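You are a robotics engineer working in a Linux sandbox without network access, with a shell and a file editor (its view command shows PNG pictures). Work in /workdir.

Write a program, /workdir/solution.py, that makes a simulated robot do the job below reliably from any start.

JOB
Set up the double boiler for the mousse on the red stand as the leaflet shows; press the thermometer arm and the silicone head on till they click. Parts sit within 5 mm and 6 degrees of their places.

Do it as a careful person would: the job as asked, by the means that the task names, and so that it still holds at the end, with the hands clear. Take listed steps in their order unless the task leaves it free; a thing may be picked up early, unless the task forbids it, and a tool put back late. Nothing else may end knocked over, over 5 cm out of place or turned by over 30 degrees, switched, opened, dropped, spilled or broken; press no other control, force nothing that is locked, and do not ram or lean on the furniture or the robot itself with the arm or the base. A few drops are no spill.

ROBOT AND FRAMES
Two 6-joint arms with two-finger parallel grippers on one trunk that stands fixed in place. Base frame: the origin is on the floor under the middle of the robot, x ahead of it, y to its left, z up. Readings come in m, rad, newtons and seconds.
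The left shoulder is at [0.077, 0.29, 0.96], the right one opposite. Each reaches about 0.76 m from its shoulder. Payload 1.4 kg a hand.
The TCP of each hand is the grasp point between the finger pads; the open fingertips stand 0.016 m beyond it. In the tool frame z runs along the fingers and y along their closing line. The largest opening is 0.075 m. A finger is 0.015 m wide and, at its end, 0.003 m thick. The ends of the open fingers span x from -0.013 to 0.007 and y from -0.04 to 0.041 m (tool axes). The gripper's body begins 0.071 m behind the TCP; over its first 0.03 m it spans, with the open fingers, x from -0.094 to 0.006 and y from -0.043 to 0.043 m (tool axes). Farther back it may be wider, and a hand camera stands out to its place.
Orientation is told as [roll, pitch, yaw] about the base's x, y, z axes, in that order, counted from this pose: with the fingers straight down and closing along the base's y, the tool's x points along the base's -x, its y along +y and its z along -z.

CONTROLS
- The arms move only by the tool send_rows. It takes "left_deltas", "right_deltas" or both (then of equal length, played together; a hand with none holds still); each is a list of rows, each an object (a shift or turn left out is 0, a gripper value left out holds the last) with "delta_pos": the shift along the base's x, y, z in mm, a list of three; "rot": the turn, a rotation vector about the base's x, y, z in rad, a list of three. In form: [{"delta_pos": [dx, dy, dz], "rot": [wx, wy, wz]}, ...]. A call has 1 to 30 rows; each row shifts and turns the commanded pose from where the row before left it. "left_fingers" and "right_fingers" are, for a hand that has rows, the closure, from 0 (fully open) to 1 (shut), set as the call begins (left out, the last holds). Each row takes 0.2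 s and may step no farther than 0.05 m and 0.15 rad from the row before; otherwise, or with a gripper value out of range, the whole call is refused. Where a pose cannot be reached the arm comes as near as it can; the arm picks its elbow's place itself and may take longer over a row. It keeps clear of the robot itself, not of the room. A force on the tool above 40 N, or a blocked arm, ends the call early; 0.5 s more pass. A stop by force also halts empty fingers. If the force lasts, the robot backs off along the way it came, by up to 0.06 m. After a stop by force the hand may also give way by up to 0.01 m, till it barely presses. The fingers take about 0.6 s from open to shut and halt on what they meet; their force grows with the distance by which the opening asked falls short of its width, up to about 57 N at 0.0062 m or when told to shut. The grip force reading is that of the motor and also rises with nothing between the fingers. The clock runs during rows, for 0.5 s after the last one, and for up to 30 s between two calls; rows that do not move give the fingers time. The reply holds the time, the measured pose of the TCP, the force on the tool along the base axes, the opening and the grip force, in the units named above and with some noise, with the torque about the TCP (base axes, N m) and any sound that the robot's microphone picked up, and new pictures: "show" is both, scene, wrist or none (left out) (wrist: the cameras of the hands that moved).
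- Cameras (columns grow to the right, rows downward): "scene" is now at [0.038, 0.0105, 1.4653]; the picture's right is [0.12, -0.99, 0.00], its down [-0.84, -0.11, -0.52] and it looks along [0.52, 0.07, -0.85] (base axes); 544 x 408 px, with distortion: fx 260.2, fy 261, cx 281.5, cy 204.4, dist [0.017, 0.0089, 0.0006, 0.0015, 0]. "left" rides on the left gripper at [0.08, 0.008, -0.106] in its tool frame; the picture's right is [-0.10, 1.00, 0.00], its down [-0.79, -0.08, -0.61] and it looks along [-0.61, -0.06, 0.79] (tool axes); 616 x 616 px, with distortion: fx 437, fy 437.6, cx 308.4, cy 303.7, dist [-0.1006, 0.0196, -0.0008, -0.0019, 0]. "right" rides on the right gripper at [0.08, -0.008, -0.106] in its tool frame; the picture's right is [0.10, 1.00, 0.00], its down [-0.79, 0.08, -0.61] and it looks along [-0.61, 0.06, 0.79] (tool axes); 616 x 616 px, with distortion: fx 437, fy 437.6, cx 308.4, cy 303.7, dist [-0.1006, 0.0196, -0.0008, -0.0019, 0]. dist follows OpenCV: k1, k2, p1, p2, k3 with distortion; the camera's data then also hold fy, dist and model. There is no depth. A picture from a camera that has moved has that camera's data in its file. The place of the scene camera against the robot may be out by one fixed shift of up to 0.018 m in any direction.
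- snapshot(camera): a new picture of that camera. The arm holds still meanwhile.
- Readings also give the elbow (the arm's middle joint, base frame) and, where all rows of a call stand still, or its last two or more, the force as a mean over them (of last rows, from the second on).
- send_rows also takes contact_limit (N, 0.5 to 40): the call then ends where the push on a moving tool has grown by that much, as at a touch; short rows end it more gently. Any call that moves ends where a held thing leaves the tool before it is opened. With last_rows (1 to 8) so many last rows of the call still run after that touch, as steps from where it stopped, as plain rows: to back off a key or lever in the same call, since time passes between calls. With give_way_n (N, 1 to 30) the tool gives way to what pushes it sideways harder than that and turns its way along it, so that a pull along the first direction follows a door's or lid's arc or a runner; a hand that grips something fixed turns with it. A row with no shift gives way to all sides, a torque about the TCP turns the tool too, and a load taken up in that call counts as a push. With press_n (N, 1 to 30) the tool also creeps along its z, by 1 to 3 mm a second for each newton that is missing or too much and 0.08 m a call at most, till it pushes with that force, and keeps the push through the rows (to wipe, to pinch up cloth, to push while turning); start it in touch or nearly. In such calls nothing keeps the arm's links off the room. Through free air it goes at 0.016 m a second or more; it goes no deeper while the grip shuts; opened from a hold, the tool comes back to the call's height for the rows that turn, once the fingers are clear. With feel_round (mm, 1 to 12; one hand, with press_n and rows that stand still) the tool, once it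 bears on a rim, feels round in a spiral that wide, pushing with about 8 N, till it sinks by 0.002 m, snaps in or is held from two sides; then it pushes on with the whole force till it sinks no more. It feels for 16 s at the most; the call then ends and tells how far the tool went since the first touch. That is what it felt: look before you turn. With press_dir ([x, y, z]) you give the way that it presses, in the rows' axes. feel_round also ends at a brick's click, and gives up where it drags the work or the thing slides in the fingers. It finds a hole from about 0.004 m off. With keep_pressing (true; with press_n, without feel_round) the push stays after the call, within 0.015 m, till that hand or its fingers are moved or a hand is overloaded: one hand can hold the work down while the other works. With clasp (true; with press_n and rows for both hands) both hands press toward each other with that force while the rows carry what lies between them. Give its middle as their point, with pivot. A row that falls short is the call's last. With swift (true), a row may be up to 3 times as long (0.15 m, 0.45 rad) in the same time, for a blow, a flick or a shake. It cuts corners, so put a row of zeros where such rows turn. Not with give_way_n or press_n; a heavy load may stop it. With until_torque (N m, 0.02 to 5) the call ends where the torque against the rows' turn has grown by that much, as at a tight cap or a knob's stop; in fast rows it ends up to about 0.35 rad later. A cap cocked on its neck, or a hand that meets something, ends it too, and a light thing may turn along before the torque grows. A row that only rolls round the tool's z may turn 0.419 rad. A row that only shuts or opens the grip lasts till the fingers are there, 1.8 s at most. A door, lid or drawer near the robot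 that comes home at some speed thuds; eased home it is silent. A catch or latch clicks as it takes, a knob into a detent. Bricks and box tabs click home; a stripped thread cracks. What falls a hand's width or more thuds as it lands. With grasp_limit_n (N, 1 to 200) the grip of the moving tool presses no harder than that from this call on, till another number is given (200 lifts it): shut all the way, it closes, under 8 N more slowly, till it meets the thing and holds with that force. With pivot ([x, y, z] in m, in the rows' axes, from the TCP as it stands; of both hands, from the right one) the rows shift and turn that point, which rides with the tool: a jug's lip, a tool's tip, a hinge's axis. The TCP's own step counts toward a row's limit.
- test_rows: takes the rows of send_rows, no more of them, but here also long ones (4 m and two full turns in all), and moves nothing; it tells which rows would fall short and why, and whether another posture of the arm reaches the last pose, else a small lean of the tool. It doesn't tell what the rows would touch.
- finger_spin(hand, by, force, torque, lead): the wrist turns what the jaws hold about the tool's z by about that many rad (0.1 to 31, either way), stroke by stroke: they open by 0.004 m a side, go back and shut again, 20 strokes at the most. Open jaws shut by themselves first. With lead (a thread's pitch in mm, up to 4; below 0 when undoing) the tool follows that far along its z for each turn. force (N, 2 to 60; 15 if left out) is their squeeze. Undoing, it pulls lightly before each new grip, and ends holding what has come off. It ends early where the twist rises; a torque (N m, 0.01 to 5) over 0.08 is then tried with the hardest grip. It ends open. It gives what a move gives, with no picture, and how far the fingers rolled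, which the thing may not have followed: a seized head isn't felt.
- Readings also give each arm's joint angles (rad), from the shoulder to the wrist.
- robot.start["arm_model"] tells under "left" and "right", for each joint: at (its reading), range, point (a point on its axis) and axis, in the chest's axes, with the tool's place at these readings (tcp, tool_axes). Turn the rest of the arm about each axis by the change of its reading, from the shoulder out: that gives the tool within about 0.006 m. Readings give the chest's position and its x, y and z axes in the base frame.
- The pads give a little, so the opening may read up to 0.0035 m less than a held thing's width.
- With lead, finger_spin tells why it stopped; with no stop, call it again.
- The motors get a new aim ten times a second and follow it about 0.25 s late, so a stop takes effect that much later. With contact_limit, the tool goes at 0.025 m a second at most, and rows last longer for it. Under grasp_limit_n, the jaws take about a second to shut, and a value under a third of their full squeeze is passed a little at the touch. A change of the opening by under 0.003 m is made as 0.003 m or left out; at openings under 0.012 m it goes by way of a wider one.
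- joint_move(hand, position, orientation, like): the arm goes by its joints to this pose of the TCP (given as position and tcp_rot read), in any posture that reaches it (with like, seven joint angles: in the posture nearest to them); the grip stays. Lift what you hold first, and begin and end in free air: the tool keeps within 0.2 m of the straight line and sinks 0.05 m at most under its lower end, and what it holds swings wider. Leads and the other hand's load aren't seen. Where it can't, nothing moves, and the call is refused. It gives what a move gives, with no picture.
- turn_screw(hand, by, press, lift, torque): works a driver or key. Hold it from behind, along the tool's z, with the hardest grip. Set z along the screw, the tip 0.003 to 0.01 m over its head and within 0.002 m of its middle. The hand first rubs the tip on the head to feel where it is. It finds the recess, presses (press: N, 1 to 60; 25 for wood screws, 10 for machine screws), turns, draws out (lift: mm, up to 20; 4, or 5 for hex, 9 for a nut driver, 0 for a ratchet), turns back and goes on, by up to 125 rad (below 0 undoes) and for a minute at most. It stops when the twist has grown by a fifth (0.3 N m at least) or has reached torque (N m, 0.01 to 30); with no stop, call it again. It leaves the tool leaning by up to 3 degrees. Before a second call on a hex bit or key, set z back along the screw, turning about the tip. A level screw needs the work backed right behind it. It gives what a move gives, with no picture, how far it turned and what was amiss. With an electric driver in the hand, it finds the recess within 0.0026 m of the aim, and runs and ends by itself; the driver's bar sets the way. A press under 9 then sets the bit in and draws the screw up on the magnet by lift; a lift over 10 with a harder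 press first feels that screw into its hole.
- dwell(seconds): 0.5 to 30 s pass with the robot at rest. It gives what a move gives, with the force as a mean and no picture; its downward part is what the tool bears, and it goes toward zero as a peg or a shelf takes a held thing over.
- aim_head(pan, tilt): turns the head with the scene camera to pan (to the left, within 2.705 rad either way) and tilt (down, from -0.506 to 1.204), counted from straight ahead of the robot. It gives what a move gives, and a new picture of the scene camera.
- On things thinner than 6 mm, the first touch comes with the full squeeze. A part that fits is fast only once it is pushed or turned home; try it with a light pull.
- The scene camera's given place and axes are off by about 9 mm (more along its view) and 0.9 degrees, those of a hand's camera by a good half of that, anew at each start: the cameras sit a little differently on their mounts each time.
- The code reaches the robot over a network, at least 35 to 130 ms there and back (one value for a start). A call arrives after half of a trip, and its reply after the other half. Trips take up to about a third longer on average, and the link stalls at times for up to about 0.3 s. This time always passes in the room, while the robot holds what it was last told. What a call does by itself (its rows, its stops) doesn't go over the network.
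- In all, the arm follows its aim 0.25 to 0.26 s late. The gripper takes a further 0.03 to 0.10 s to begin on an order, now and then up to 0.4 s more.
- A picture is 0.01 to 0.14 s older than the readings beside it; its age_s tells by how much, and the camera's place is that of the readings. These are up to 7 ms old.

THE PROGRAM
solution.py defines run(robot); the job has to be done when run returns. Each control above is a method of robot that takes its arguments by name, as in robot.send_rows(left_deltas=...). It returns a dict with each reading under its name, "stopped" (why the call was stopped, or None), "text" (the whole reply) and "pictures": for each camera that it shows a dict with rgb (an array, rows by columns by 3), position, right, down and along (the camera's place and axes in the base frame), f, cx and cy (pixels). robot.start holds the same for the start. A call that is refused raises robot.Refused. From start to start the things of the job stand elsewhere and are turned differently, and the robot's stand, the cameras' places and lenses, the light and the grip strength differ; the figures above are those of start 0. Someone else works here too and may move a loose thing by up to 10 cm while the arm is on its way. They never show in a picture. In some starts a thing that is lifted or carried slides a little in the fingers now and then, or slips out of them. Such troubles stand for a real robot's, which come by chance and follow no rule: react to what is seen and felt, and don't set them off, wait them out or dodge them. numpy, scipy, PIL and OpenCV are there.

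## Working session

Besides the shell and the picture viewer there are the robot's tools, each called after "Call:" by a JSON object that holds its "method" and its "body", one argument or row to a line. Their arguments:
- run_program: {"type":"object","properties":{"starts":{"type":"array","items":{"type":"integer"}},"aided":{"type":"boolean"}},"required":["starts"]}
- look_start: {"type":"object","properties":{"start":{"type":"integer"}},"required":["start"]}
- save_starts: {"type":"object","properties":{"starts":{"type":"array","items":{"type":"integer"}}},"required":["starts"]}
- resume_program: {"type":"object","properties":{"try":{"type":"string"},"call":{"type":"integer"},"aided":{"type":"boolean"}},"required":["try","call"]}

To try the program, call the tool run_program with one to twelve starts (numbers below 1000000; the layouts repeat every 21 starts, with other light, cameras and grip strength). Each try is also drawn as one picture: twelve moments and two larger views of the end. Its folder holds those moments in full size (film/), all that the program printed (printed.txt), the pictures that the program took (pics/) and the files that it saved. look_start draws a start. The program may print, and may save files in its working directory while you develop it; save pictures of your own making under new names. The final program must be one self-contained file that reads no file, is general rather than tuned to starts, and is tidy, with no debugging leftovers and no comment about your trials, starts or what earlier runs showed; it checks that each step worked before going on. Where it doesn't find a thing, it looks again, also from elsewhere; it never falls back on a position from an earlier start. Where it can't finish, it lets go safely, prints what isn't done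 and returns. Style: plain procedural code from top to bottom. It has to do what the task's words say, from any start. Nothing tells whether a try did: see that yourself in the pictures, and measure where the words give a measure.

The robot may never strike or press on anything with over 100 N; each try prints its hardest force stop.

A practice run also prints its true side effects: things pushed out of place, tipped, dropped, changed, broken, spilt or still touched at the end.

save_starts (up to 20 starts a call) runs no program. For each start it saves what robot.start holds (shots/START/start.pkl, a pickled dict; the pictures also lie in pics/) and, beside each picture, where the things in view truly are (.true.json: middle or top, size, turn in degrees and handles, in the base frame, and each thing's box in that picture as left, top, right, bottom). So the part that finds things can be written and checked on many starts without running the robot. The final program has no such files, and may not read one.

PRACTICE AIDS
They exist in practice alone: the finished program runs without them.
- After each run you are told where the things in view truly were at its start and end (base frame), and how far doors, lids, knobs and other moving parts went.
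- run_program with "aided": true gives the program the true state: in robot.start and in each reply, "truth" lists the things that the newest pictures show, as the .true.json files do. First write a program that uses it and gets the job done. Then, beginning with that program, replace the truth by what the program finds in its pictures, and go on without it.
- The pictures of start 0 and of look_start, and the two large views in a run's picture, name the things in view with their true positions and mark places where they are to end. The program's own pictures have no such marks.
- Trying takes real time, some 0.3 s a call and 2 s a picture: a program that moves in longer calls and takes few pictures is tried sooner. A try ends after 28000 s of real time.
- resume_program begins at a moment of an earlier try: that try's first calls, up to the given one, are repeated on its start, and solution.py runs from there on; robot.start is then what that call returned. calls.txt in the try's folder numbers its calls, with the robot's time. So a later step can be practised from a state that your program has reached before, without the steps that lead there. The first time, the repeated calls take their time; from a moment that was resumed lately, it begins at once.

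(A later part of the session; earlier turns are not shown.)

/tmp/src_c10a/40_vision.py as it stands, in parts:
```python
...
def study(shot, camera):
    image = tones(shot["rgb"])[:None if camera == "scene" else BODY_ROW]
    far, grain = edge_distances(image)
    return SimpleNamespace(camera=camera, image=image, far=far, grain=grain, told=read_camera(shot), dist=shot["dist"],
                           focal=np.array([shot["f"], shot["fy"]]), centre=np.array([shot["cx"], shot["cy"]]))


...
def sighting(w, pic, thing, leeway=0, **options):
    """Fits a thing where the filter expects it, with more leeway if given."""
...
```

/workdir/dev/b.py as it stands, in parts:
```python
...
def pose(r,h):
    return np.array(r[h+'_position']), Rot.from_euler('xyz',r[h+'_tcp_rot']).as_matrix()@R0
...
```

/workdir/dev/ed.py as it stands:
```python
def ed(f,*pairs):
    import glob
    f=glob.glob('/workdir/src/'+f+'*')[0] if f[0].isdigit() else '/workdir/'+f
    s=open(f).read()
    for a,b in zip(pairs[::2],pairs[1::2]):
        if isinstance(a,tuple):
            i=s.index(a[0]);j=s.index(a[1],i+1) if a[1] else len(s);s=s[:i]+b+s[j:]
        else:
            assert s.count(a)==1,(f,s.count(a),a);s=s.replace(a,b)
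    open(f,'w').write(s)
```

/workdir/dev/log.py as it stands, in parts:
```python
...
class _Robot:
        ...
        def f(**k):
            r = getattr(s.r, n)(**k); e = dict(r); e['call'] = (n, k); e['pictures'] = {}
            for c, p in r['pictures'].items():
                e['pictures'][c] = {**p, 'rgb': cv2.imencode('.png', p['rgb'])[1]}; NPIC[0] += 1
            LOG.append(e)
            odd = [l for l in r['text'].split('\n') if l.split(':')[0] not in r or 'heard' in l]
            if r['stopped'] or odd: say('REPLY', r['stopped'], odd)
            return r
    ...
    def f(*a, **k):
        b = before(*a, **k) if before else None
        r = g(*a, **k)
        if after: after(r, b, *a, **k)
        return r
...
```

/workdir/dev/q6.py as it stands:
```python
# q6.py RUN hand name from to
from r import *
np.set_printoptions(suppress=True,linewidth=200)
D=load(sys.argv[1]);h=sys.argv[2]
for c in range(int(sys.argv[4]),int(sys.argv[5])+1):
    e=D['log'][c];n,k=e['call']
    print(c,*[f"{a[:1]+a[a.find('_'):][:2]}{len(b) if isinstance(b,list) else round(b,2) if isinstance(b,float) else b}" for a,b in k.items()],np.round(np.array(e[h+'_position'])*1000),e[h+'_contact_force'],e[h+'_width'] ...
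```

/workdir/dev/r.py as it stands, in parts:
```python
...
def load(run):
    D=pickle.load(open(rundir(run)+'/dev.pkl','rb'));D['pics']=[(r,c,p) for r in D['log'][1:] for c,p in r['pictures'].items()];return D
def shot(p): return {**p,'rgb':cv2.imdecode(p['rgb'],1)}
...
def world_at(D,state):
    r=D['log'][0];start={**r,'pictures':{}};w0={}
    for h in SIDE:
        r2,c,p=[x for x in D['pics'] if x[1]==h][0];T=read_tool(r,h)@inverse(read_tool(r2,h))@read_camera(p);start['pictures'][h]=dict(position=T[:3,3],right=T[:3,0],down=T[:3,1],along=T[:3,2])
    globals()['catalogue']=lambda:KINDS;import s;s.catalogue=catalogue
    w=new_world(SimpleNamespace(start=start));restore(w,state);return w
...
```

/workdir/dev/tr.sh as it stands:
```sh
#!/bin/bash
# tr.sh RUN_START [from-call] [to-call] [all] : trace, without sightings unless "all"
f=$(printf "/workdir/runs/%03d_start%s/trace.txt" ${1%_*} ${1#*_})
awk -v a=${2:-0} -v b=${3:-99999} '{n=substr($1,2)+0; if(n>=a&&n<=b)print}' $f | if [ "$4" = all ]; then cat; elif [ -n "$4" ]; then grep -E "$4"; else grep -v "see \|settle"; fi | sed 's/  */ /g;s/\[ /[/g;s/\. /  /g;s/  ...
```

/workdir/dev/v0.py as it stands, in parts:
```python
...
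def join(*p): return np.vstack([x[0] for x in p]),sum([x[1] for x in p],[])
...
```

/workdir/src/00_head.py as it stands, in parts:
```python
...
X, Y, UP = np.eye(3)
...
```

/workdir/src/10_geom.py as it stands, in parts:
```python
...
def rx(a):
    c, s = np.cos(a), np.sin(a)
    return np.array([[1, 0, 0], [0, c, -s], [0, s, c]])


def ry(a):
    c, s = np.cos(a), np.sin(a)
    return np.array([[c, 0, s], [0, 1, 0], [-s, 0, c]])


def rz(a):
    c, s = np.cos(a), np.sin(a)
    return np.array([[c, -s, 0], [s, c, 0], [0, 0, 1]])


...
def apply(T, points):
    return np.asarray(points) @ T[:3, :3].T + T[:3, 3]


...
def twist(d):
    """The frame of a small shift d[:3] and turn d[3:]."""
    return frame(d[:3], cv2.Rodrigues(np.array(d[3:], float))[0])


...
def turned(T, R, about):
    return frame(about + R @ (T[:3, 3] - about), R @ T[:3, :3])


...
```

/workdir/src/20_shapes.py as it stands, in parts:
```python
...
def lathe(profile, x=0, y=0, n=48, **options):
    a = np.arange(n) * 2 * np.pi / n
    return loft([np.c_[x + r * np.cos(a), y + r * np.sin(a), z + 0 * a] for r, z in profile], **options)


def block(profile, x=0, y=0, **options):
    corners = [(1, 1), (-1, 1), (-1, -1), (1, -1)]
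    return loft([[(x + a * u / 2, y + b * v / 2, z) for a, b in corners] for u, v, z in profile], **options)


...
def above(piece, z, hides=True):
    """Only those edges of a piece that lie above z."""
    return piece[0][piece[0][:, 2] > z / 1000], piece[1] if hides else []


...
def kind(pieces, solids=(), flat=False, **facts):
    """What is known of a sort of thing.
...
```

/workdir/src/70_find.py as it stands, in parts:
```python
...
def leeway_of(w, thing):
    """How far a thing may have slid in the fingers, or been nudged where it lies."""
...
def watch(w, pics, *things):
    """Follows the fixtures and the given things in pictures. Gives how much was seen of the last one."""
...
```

View /workdir/dev/v.jpg

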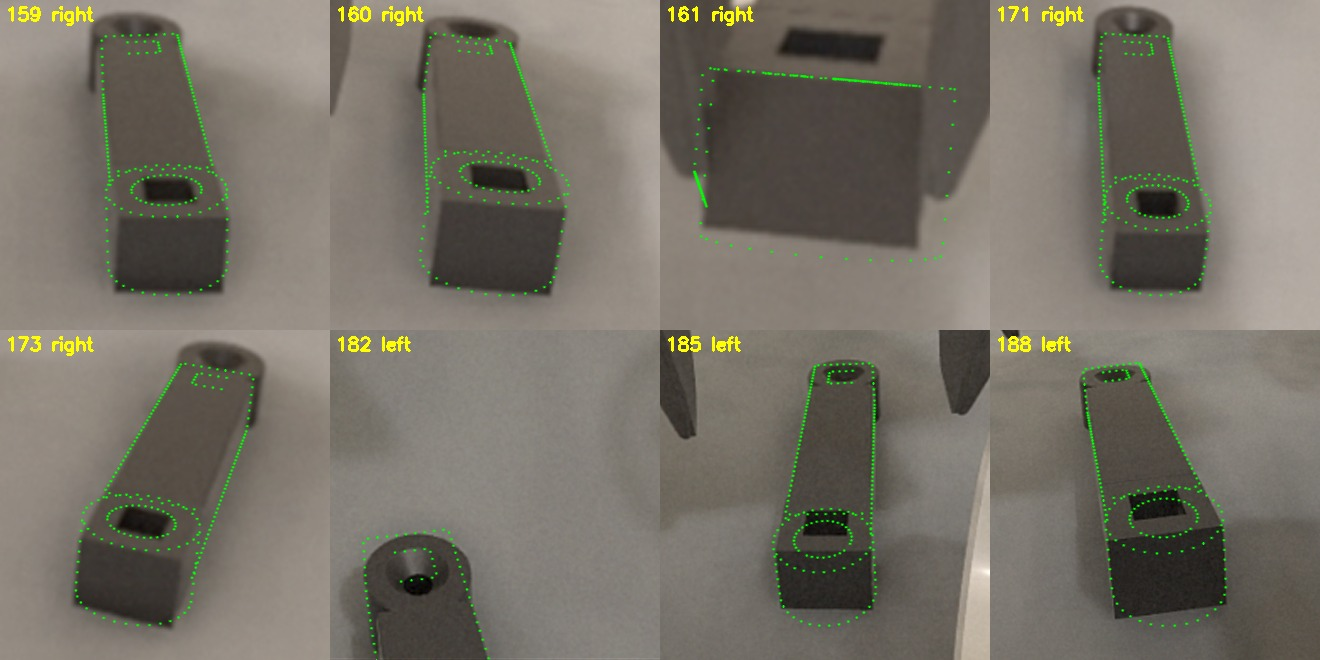

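```bash
cd /workdir/dev; W=150 ./tr.sh 37_107 28 60 "thermometer arm" | awk '{print}' | head -40; python3 r.py 37_107 "[12,13,14,15]" 4 330 arm; cp v.jpg /tmp/a.jpg; ./tr.sh 37_108 | grep -i "th arm\|press" | head -14 | cut -c1-150;  ./tr.sh 37_113 | grep -i "th arm\|press" | head -10 | cut -c1-150
```

```text
[29 p11] see l11 th arm m0.22 w0.09 s0 sh0.91 [1 -0 0.5] [-0.8 -0.2 0.9]
[29 p11] see l11 th arm m0.23 w0.11 s0 sh1.00 [-0.3 2 0 ] [0.2 0.1 0.4]
[29 p11] see l11 th arm m0.27 w0.11 s0 sh1.00 [-0.3 0.1 0.2] [-0.3 0.5 -0.3]
[29 p11] see l11 th arm m0.28 w0.25 s0 sh0.83 [0.8 0 0.8] [-1.2 -0.4 1.1]
[29 p11] see l11 th arm m0.22 w0.18 s0 sh0.75 [-0.8 -1 0 ] [0.3 -0.3 -0 ]
[29 p11] see l11 th arm m0.33 w0.31 s0 sh0.87 [-0.6 0.8 -0.3] [0.3 -0.6 1 ]
[29 p11] see l11 th arm m0.30 w0.24 s0 sh1.00 [-1.5 2.6 0.3] [0.7 -0 0.8]
[29 p11] see l11 th arm m0.25 w0.21 s0 sh1.00 [-0.1 0.6 -0.2] [-0.5 -0.2 0.2]
[31 p12] see l12 th arm m0.92 w0.85 s0 sh0.91 [-0.9 0.9 -1.2] [1.2 -0.4 1 ]
[31 p12] see l12 th arm m0.92 w0.81 s0 sh0.94 [1.9 -0 -0.5] [-0.4 0.5 2 ]
[31 p12] FOUND th arm left 12 [663.4 -321.2 746.9] [0.88] tilt 1
[35 p14] see r14 th arm m0.64 w0.45 s1 sh0.58 [1.2 -3.2 -1 ] [-0.5 0.1 1.1]
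[35 p14] see r14 th arm m0.68 w0.47 s0 sh0.59 wide [0.5 -3.2 -0.4] [-0.4 -0.3 1 ]
[37 p15] see r15 th arm m0.73 w0.45 s0 sh1.00 [0.3 -0.6 -0.8] [0.5 0.2 -0.4]
[37 p15] see r15 th arm m0.73 w0.50 s0 sh1.00 wide [1.1 -0.9 -2.4] [0.8 0.3 -0.5]
[37 p15] see r15 th arm m0.72 w0.46 s0 sh1.00 [0.1 -0.1 -0.3] [0.1 0.1 -0 ]
[39 p16] see r16 th arm m0.86 w0.61 s0 sh0.59 [0.1 -0.2 -0.3] [0.1 0.1 -0.1]
[45 p19] see r19 th arm m0.69 w0.42 s2 sh1.00 [0.7 -0.3 0.7] [-0.2 0 0 ]
[45 p19] see r19 th arm m0.75 w0.51 s0 sh1.00 wide [3 0.6 -0 ] [-0.4 0.7 0.2]
[45 p19] see r19 th arm m0.68 w0.39 s1 sh1.00 [0.4 -0 0.3] [-0.1 0 0.1]
[33 p13] FOUND th arm right 13 [320.2 -243.8 748 ] [0.86] tilt 1
[262 p94] MOVE th arm left gap 13 grip [0 15 7.] from [319 -283 743.] q [61 66 63 11 71 -19.]
[276 p98] MOVE th arm left gap 0 grip [0 15 7.] from [318 -284 779.] STOP [323 -166 740.] q [61 61 64 13 70 -19.]
[284 p99] MOVE th arm left gap 13 grip [0 1 7.] from [323 -167 743.] q [54 49 96 -4 65 -28.]
[295 p103] MOVE th arm left gap 0 grip [0 1 7.] from [319 -167 778.] q [55 44 96 0 65 -27.]
[298 p103] SETBACK the th arm slipped out of the fingers
[298 p103] AGAIN th arm
[302 p105] FOUND th arm scene 105 [303.7 -145.4 750.4] [] tilt 91
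[304 p106] FOUND th arm right 106 [304.4 -147.6 749.6] [0.84] tilt 1
[308 p108] AGAIN done th arm [-150.9 -95.5 -220.2] 
[308 p108] MOVE th arm left gap 12 grip [0 1 7.] from [317 -184 742.] q [60 49 99 -12 82 -8.]
[321 p112] MOVE th arm left gap 0 grip [0 1 7.] from [317 -183 780.] q [60 43 99 -8 81 -8.]
[339 p116] press [911.2, 911.1, 910.8, 912.2, 908.1, 911.3, 911.4] [0.1 -0.3 -1.1 0 0.1 0 ]
[343 p118] PLACED th arm [-0 0.3 -1.8 -4.3 0.3 -0.1] MISSED
[35 p14] FOUND th arm right 14 [452.9 -336.4 755.7] [0.79] tilt 1
[377 p134] MOVE th arm right gap 10 grip [0 15 7.] from [414 -334 747.] q [-6 26 131 -6 88 -4.]
[390 p138] MOVE th arm right gap 0 grip [0 15 7.] from [414 -333 782.] q [-6 19 129 3 88 -4.]
[393 p138] SETBACK the th arm slipped out of the fingers
[393 p138] AGAIN th arm
[395 p139] FOUND th arm right 139 [425.2 -366.4 754.5] [0.82] tilt 1
[397 p140] AGAIN done th arm [-15.9 3.6 -136.5] 
[397 p140] MOVE th arm right gap 9 grip [0 35 7.] from [387 -368 747.] q [-9 25 133 -8 90 -11.]
[409 p144] MOVE th arm right gap 0 grip [0 35 7.] from [387 -367 784.] q [-10 18 131 1 89 -11.]
[432 p152] PLACED th arm [0.7 -0.3 -2.1 -4.5 0.7 -0 ] MISSED
```

View /tmp/a.jpg

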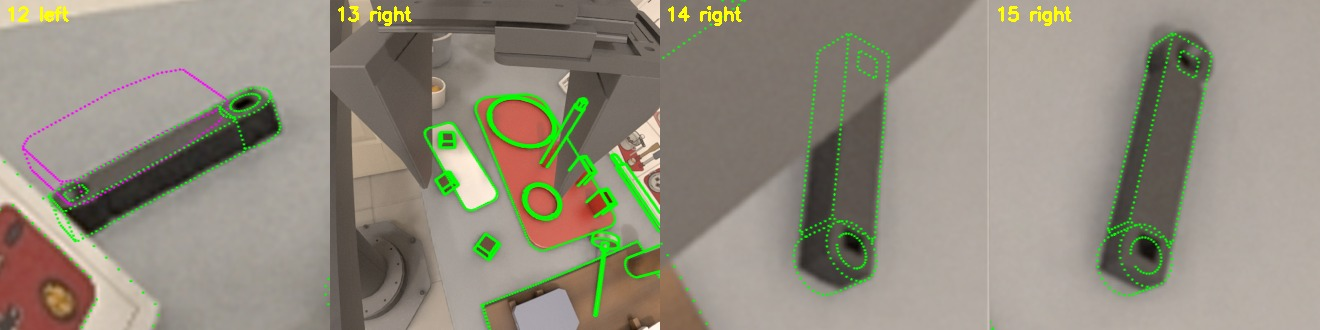

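```bash
cd /workdir/dev; python3 r.py 37_108 "[106,108,109,110]" 4 330 arm; cp v.jpg /tmp/a.jpg; python3 r.py 37_113 "[139,140,141,142]" 4 330 arm; python3 -c "
import cv2,numpy as np
cv2.imwrite('/tmp/a.jpg',np.vstack([cv2.imread('/tmp/a.jpg'),cv2.imread('v.jpg')]))"; python3 q6.py 37_108 left "thermometer arm" 332 341 | cut -c1-150; python3 q6.py 37_113 right "thermometer arm" 408 409 | cut -c1-150; ./tr.sh 37_108 339 420 | cut -c1-140 | head -30
```

```text
332 l_d1 r_d1 swwrist [521.  19. 931.] [0.1, 0.4, 2.1] 0.0171 50.4  [522.  53. 917.] -90 180
333 l_d5 [522.  21. 911.] [1.4, -1.3, 1.7] 0.0171 50.0  [523.  53. 897.] -90 179
334 l_d14 [522.  21. 911.] [-3.7, 1.1, 0.0] 0.0171 50.3  [523.  53. 897.] -90 179
335 l_d14 [522.  21. 911.] [-7.0, 1.2, -0.4] 0.0171 50.2  [523.  53. 897.] -90 179
336 l_d15 [522.  21. 912.] [5.4, -1.9, 0.1] 0.0171 50.2  [523.  53. 897.] -90 179
337 l_d18 [522.  22. 908.] [1.1, 0.1, 4.6] 0.0171 50.0  [523.  53. 897.] -90 179
338 hdleft pn3 on3 le7 [522.  20. 911.] [-0.1, -0.2, 0.7] 0.0171 50.3  [523.  53. 897.] -90 179
339 hdright pn3 on3 le7 [522.  20. 911.] [-0.6, 0.3, 0.7] 0.0171 49.8  [523.  53. 897.] -90 179
340 l_d2 [522.  20. 911.] [-5.3, 2.6, -1.6] 0.0171 50.1  [523.  53. 897.] -90 179
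341 l_d6 l_f0.42 g_l200 [522.  20. 911.] [0.5, -0.1, -0.4] 0.0442 0.0  [523.  53. 895.] -90 176
408 r_d1 swwrist [ 400. -370.  795.] [-0.9, -0.1, -3.3] 0.0172 52.8  [ 410. -373.  791.] -180 179
409 l_d1 swscene [ 400. -370.  795.] [-0.3, 0.0, -3.3] 0.0172 52.9  [ 410. -373.  791.] -180 179
[339 p116] press [911.2, 911.1, 910.8, 912.2, 908.1, 911.3, 911.4] [0.1 -0.3 -1.1 0 0.1 0 ]
[341 p116] fingers left 44 -> 44.2 0.0
[343 p118] PLACED th arm [-0 0.3 -1.8 -4.3 0.3 -0.1] MISSED
[343 p118] AGAIN th arm
[345 p119] AGAIN done th arm [-0.1 -0.3 -0.2] [-0.2 -0 -1.9 -4.3 0.3 -0.1]
[345 p119] MOVE th arm left gap 9 grip [0 15 7.] from [515 9 890.] q [19 45 68 44 39 -61.]
[355 p121] fingers left 0 -> 17.1 50.2
[358 p123] MOVE th arm left gap 0 grip [0 15 7.] from [514 11 924.] q [19 44 61 53 40 -61.]
[371 p129] sink to 3 push 3: [0.5 -0.3 1.2 0.1 0.1 -0.2] F [0.0, -0.8, 1.9]
[375 p129] REPLY stopped in row 10 (left hand): the arm was blocked; the commanded pose is now the measured one []
[377 p129] press [910.9, 910.6, 909.7, 911.1, 906.8, 909.8, 910.0] [0 -0.2 -1.1 -0.1 0.1 -0 ]
[379 p129] fingers left 44 -> 44.0 0.0
[381 p131] PLACED th arm [0.1 0.2 -2.1 -3.6 0.5 0.1] MISSED
[381 p131] AGAIN th arm
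[383 p132] AGAIN done th arm [0 -0.2 -0.1] [0.2 0 -2.2 -3.7 0.5 0.2]
[383 p132] MOVE th arm left gap 9 grip [0 15 7.] from [515 9 890.] q [19 45 67 45 40 -60.]
[391 p134] fingers left 0 -> 16.8 49.4
[394 p136] MOVE th arm left gap 0 grip [0 15 7.] from [515 10 926.] q [19 44 60 53 40 -61.]
[409 p144] sink to 3 push 3: [-0.3 0.3 1.4 0.4 0.3 0.2] F [8.5, -2.5, -0.5]
[413 p144] REPLY stopped in row 11 (left hand): the arm was blocked; the commanded pose is now the measured one []
[415 p144] press [912.6, 910.6, 909.9, 909.8, 906.0, 909.2, 909.4] [-0.1 0.8 -1.6 0.1 0.1 0.1]
[417 p144] fingers left 44 -> 44.0 0.0
[419 p146] PLACED th arm [0.2 0.1 -2.6 -3.8 0.5 -0.1] MISSED
[419 p146] AGAIN th arm
```

View /tmp/a.jpg

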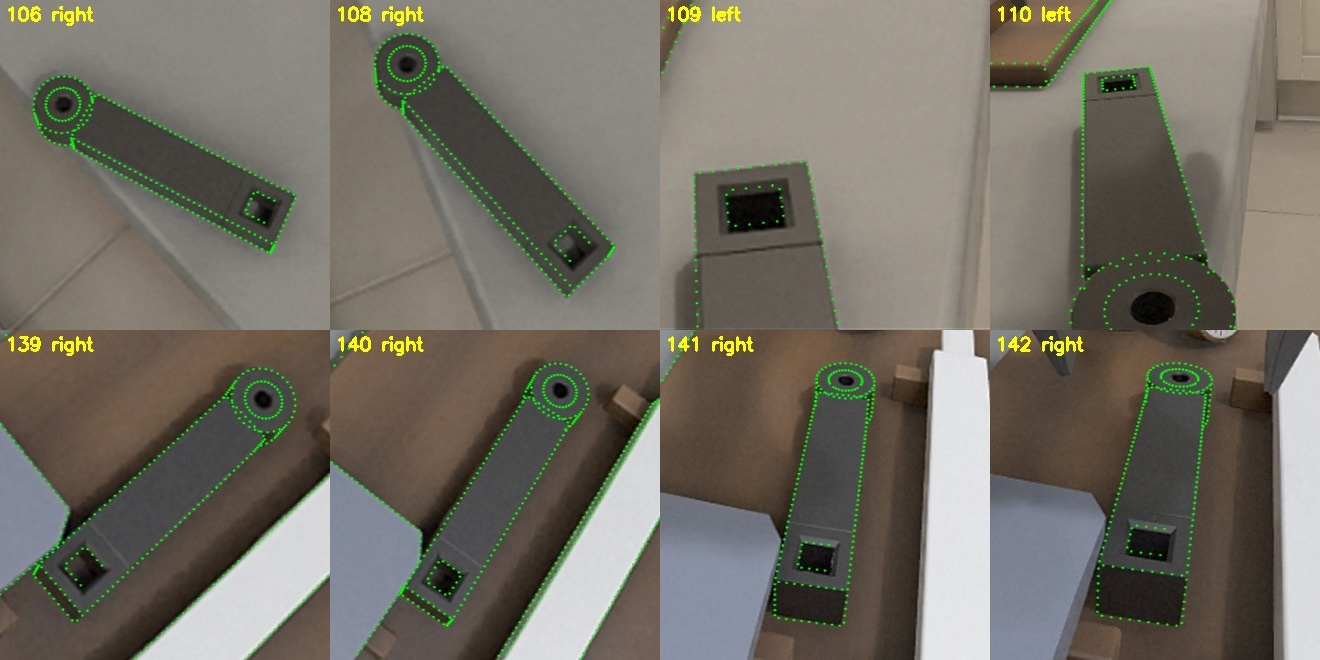

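```bash
cd /workdir/dev; cat > /tmp/e4.py <<'E'
from ed import ed
ed('20',
('def dial_face','def above(piece'),'''def marking(piece, facing, sight=9):
    """The top edge of a piece as a mere line on a face that looks up or down; it shows up to a distance."""
    edges = piece[0][piece[0][:, 2] > piece[0][:, 2].max() - 1e-6]
    edges[:, 6:13] = *facing, *facing, sight
    edges[:, 13] *= 1.7
    return edges, []


''',
"dial_face()],","marking(lathe([(17.8, 113), (17.8, 114)]), UP, 0.245)],",
"""         above(block([(8, 8, 10), (8, 8, 14)]), 13.9, False)],
""","""         above(block([(8, 8, 10), (8, 8, 14)]), 13.9, False), marking(block([(11.2, 11.2, -1), (11.2, 11.2, 0)]), -UP),
         marking(lathe([(2.8, -1), (2.8, 0)], 0, 75.3, n=16), -UP)],
""")
E
PYTHONPATH=. python3 /tmp/e4.py; cat > q15.py <<'E'
# gain of look-alike turns in logged pictures
from r import *
np.set_printoptions(precision=2,suppress=True,linewidth=200)
def score(w,pic,t,F):
    before=t.pose;t.pose=before@F;f=sighting(w,pic,t,leeway_of(w,t)/4,least=.4)
    if f:
        t.pose=t.pose@twist(f.change);g=sighting(w,pic,t,leeway_of(w,t)/4,least=.3,tries=0);f=g or f
    t.pose=before;return f
for run in sys.argv[2:]:
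    D=load(run);n=sys.argv[1];out=[]
    for i,(r,c,p) in enumerate(D['pics']):
        if c=='scene' or 'state' not in r or not any(e[0]==i and e[1]==n for e in D['ev']): continue
        v=r['state']['things'][n]
        if v[0] is None or v[1] or v[3]['on_stand']: continue
        w=world_at(D,r['state']);t=w.things[n];pic=study(shot(p),c);watch(w,[pic]);m=t.kind.middle
        fs=[score(w,pic,t,turned(np.eye(4),R,m)) for R in (np.eye(3),)+((rz(np.pi),ry(np.pi)) if 'arm' in n else (rx(np.pi),))]
        if all(fs): out.append(f"{i}:d{np.linalg.norm(apply(fs[0].T,m))*100:.0f}s{fs[0].share*10:.0f} {fs[0].match*100:.0f}"+''.join(f"{(f.match-fs[0].match)*100:+.0f}" for f in fs[1:]))
    print(run,' | '.join(out[:16]))
E
timeout 560 python3 q15.py "thermometer arm" 37_107 37_108 37_113 37_106 37_115 37_116 36_81 36_82 36_67 36_77 36_104 36_90 36_96 36_105 36_64 36_65 36_66 36_70
```

```text
37_107 14:d55s5 65+33+5 | 15:d45s10 71+24-2 | 16:d44s6 85+8-2 | 19:d53s10 73+19-1 | 89:d77s8 91+4-1 | 94:d61s8 76+14-1 | 95:d42s10 71+22-3 | 102:d56s10 70+21-1 | 103:d40s10 65+27+5 | 110:d70s9 87+6+1 | 113:d43s10 70+24+0 | 118:d71s6 89+2+2 | 121:d43s10 70+25-3 | 125:d76s9 88+7+1 | 131:d45s10 73+21+1 | 136:d71s5 80+17-0
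37_108 14:d35s10 92-26-10 | 95:d16s4 100-19-14 | 96:d13s9 82-27-7 | 101:d12s8 84-21-11 | 106:d33s10 72-7-0 | 107:d33s10 77-8+11 | 108:d35s10 84-19+5 | 110:d12s8 69-5+15
37_113 15:d34s10 92-24-9 | 18:d41s10 93-18-11 | 43:d60s9 88-8-5 | 44:d55s10 88-11-6 | 50:d34s5 86-14-3 | 52:d39s10 95-21-7 | 75:d35s8 80-24-13 | 77:d30s8 85-15-0 | 78:d39s10 95-22-10 | 84:d39s6 97-21-16 | 135:d22s10 94-33-6 | 136:d19s9 92-32-11 | 140:d33s10 82-8-4 | 141:d22s10 84-19+9 | 142:d17s9 78-21+13
37_106 13:d44s9 67-17-8 | 14:d41s10 85-23-6 | 15:d33s10 85-20-5 | 19:d43s9 89-27-13 | 70:d69s10 85-5-1 | 111:d24s10 89-29-8 | 112:d20s9 85-37-12 | 116:d34s10 80-21-11 | 117:d32s10 94-33-9 | 118:d23s10 75-30-4 | 119:d19s10 81-31-11
37_115 15:d32s10 92-28-12 | 16:d32s9 86-25-8 | 18:d43s6 93-22-12 | 127:d24s10 91-28-7 | 128:d19s9 89-34-9 | 132:d27s10 76-22-4 | 133:d21s9 75-22+1 | 137:d36s10 72-24-8 | 138:d26s10 85-27-5 | 139:d22s9 78-26-3 | 140:d32s10 68-24-13 | 141:d24s10 88-30-10 | 142:d20s10 89-29-5 | 146:d25s10 79-30-6 | 147:d20s10 76-17-3
37_116 19:d37s10 94-24-8 | 111:d19s7 83-11-6 | 112:d13s10 75-14-4 | 116:d22s10 91-29-3 | 117:d19s10 92-28-11 | 121:d32s10 94-29-12 | 122:d22s10 92-34-3 | 123:d19s10 93-32-7
36_81 16:d53s10 91-18-3 | 106:d14s9 75-18-7 | 107:d13s10 75-26-4 | 111:d20s5 88-13-4 | 112:d15s8 84-11-7
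36_82 18:d33s10 83-25-4 | 85:d21s9 91-26-12 | 86:d19s10 92-23-9
36_67 15:d38s10 95-31-11 | 16:d32s10 93-29-10 | 86:d20s9 90-34-10 | 87:d18s9 85-30-11
36_77 13:d38s10 90-30-9 | 14:d40s8 91-18-9 | 18:d38s8 87-14-5 | 19:d43s10 93-19-5 | 89:d13s9 80-20-7
36_104 14:d43s10 82-22-9 | 15:d35s10 94-31-11 | 16:d32s9 79-24-7 | 19:d39s10 89-22-12 | 20:d41s9 85-25-12 | 83:d20s8 81-25-12 | 84:d18s7 72-1-2
36_90 14:d42s10 93-23-9 | 15:d48s7 92-7-2 | 19:d54s10 90-20-4 | 82:d22s9 83-32-11 | 83:d19s10 90-31-15 | 87:d24s10 90-35-8 | 88:d20s10 89-24-5
36_96 13:d35s10 91-24-8 | 14:d37s8 83-28-10 | 24:d49s8 79-20-6 | 28:d35s10 91-28-9 | 110:d24s10 81-21-8 | 111:d18s10 83-25-18
36_105 13:d35s10 88-22-9 | 14:d39s5 98-32-17 | 20:d31s10 86-19-6 | 128:d23s10 88-31-5 | 129:d18s10 88-26-8 | 133:d26s10 92-29-7 | 134:d21s10 89-24-6
36_64 13:d39s8 86-19-9 | 14:d39s10 80-23-10 | 15:d31s6 88-10+0 | 18:d40s10 89-23-12 | 19:d37s5 74-23-7 | 80:d23s10 88-29-6 | 81:d19s9 93-35-8
36_65 15:d43s10 89-21-8 | 16:d40s7 90-9-1 | 84:d22s9 88-35-11 | 85:d19s10 89-27-11
36_66 14:d36s10 87-29-10 | 18:d37s8 80-19-10 | 19:d47s10 83-14-11 | 92:d13s10 84-36-12
36_70 16:d44s8 94-23-9 | 90:d18s7 83-11-2 | 91:d13s10 78-19-3 | 95:d22s10 93-27-9 | 96:d19s10 89-23-9
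```

```bash
cd /workdir; ls; wc -l src/*; cat dev/mk.sh; ls dev
```

```text
dev
pics
runs
shots
solution.py
src
start0
    51 src/00_head.py
   118 src/10_geom.py
   274 src/20_shapes.py
   209 src/30_state.py
   271 src/40_vision.py
   391 src/50_plan.py
   157 src/60_motion.py
   391 src/70_find.py
   235 src/80_skills.py
   102 src/90_run.py
  2199 total
#!/bin/bash
# mk.sh final | mk.sh [extra dev files]
cd /workdir
if [ "$1" = final ]; then cat src/*.py > solution.py; else cat src/*.py "$@" dev/log.py > solution.py; fi
python3 -c "exec(open('solution.py').read())" && wc -l solution.py
a.txt
a1.py
a2.py
b.py
base0.py
c1.py
c2.py
c3.py
c4.py
c5.py
c6.py
c7.py
c8.py
cal.pkl
chk.py
d1.py
d2.py
d3.py
d4.py
d5.py
d6.py
drop.py
e1.py
e2.py
ed.py
f1.py
f2.py
f3.py
f4.py
fb.py
g1.py
g2.py
g3.py
g4.py
g5.py
h1.py
k1.py
kin.py
l1.py
l2.py
l3.py
l4.py
l5.py
l6.py
l7.py
l8.py
l9.py
log.py
m1.jpg
m1.py
m2.jpg
m2.py
m3.py
m4.py
m5.py
mk.sh
mont.py
o.py
o1.py
p1.py
p2.py
p3.py
p4.py
probe.py
q1.py
q10.py
q11.py
q12.py
q13.py
q14.py
q15.py
q2.py
q3.py
q4.py
q5.py
q6.py
q7.py
q8.py
q9.py
r.py
rp.py
s.py
st.py
sv.py
sv2.py
t10.py
t2.py
t3.py
t4.py
t5.py
t6.py
t7.py
t8.py
t9.py
tab.py
tr.sh
v.jpg
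v0.py
v2.jpg
```

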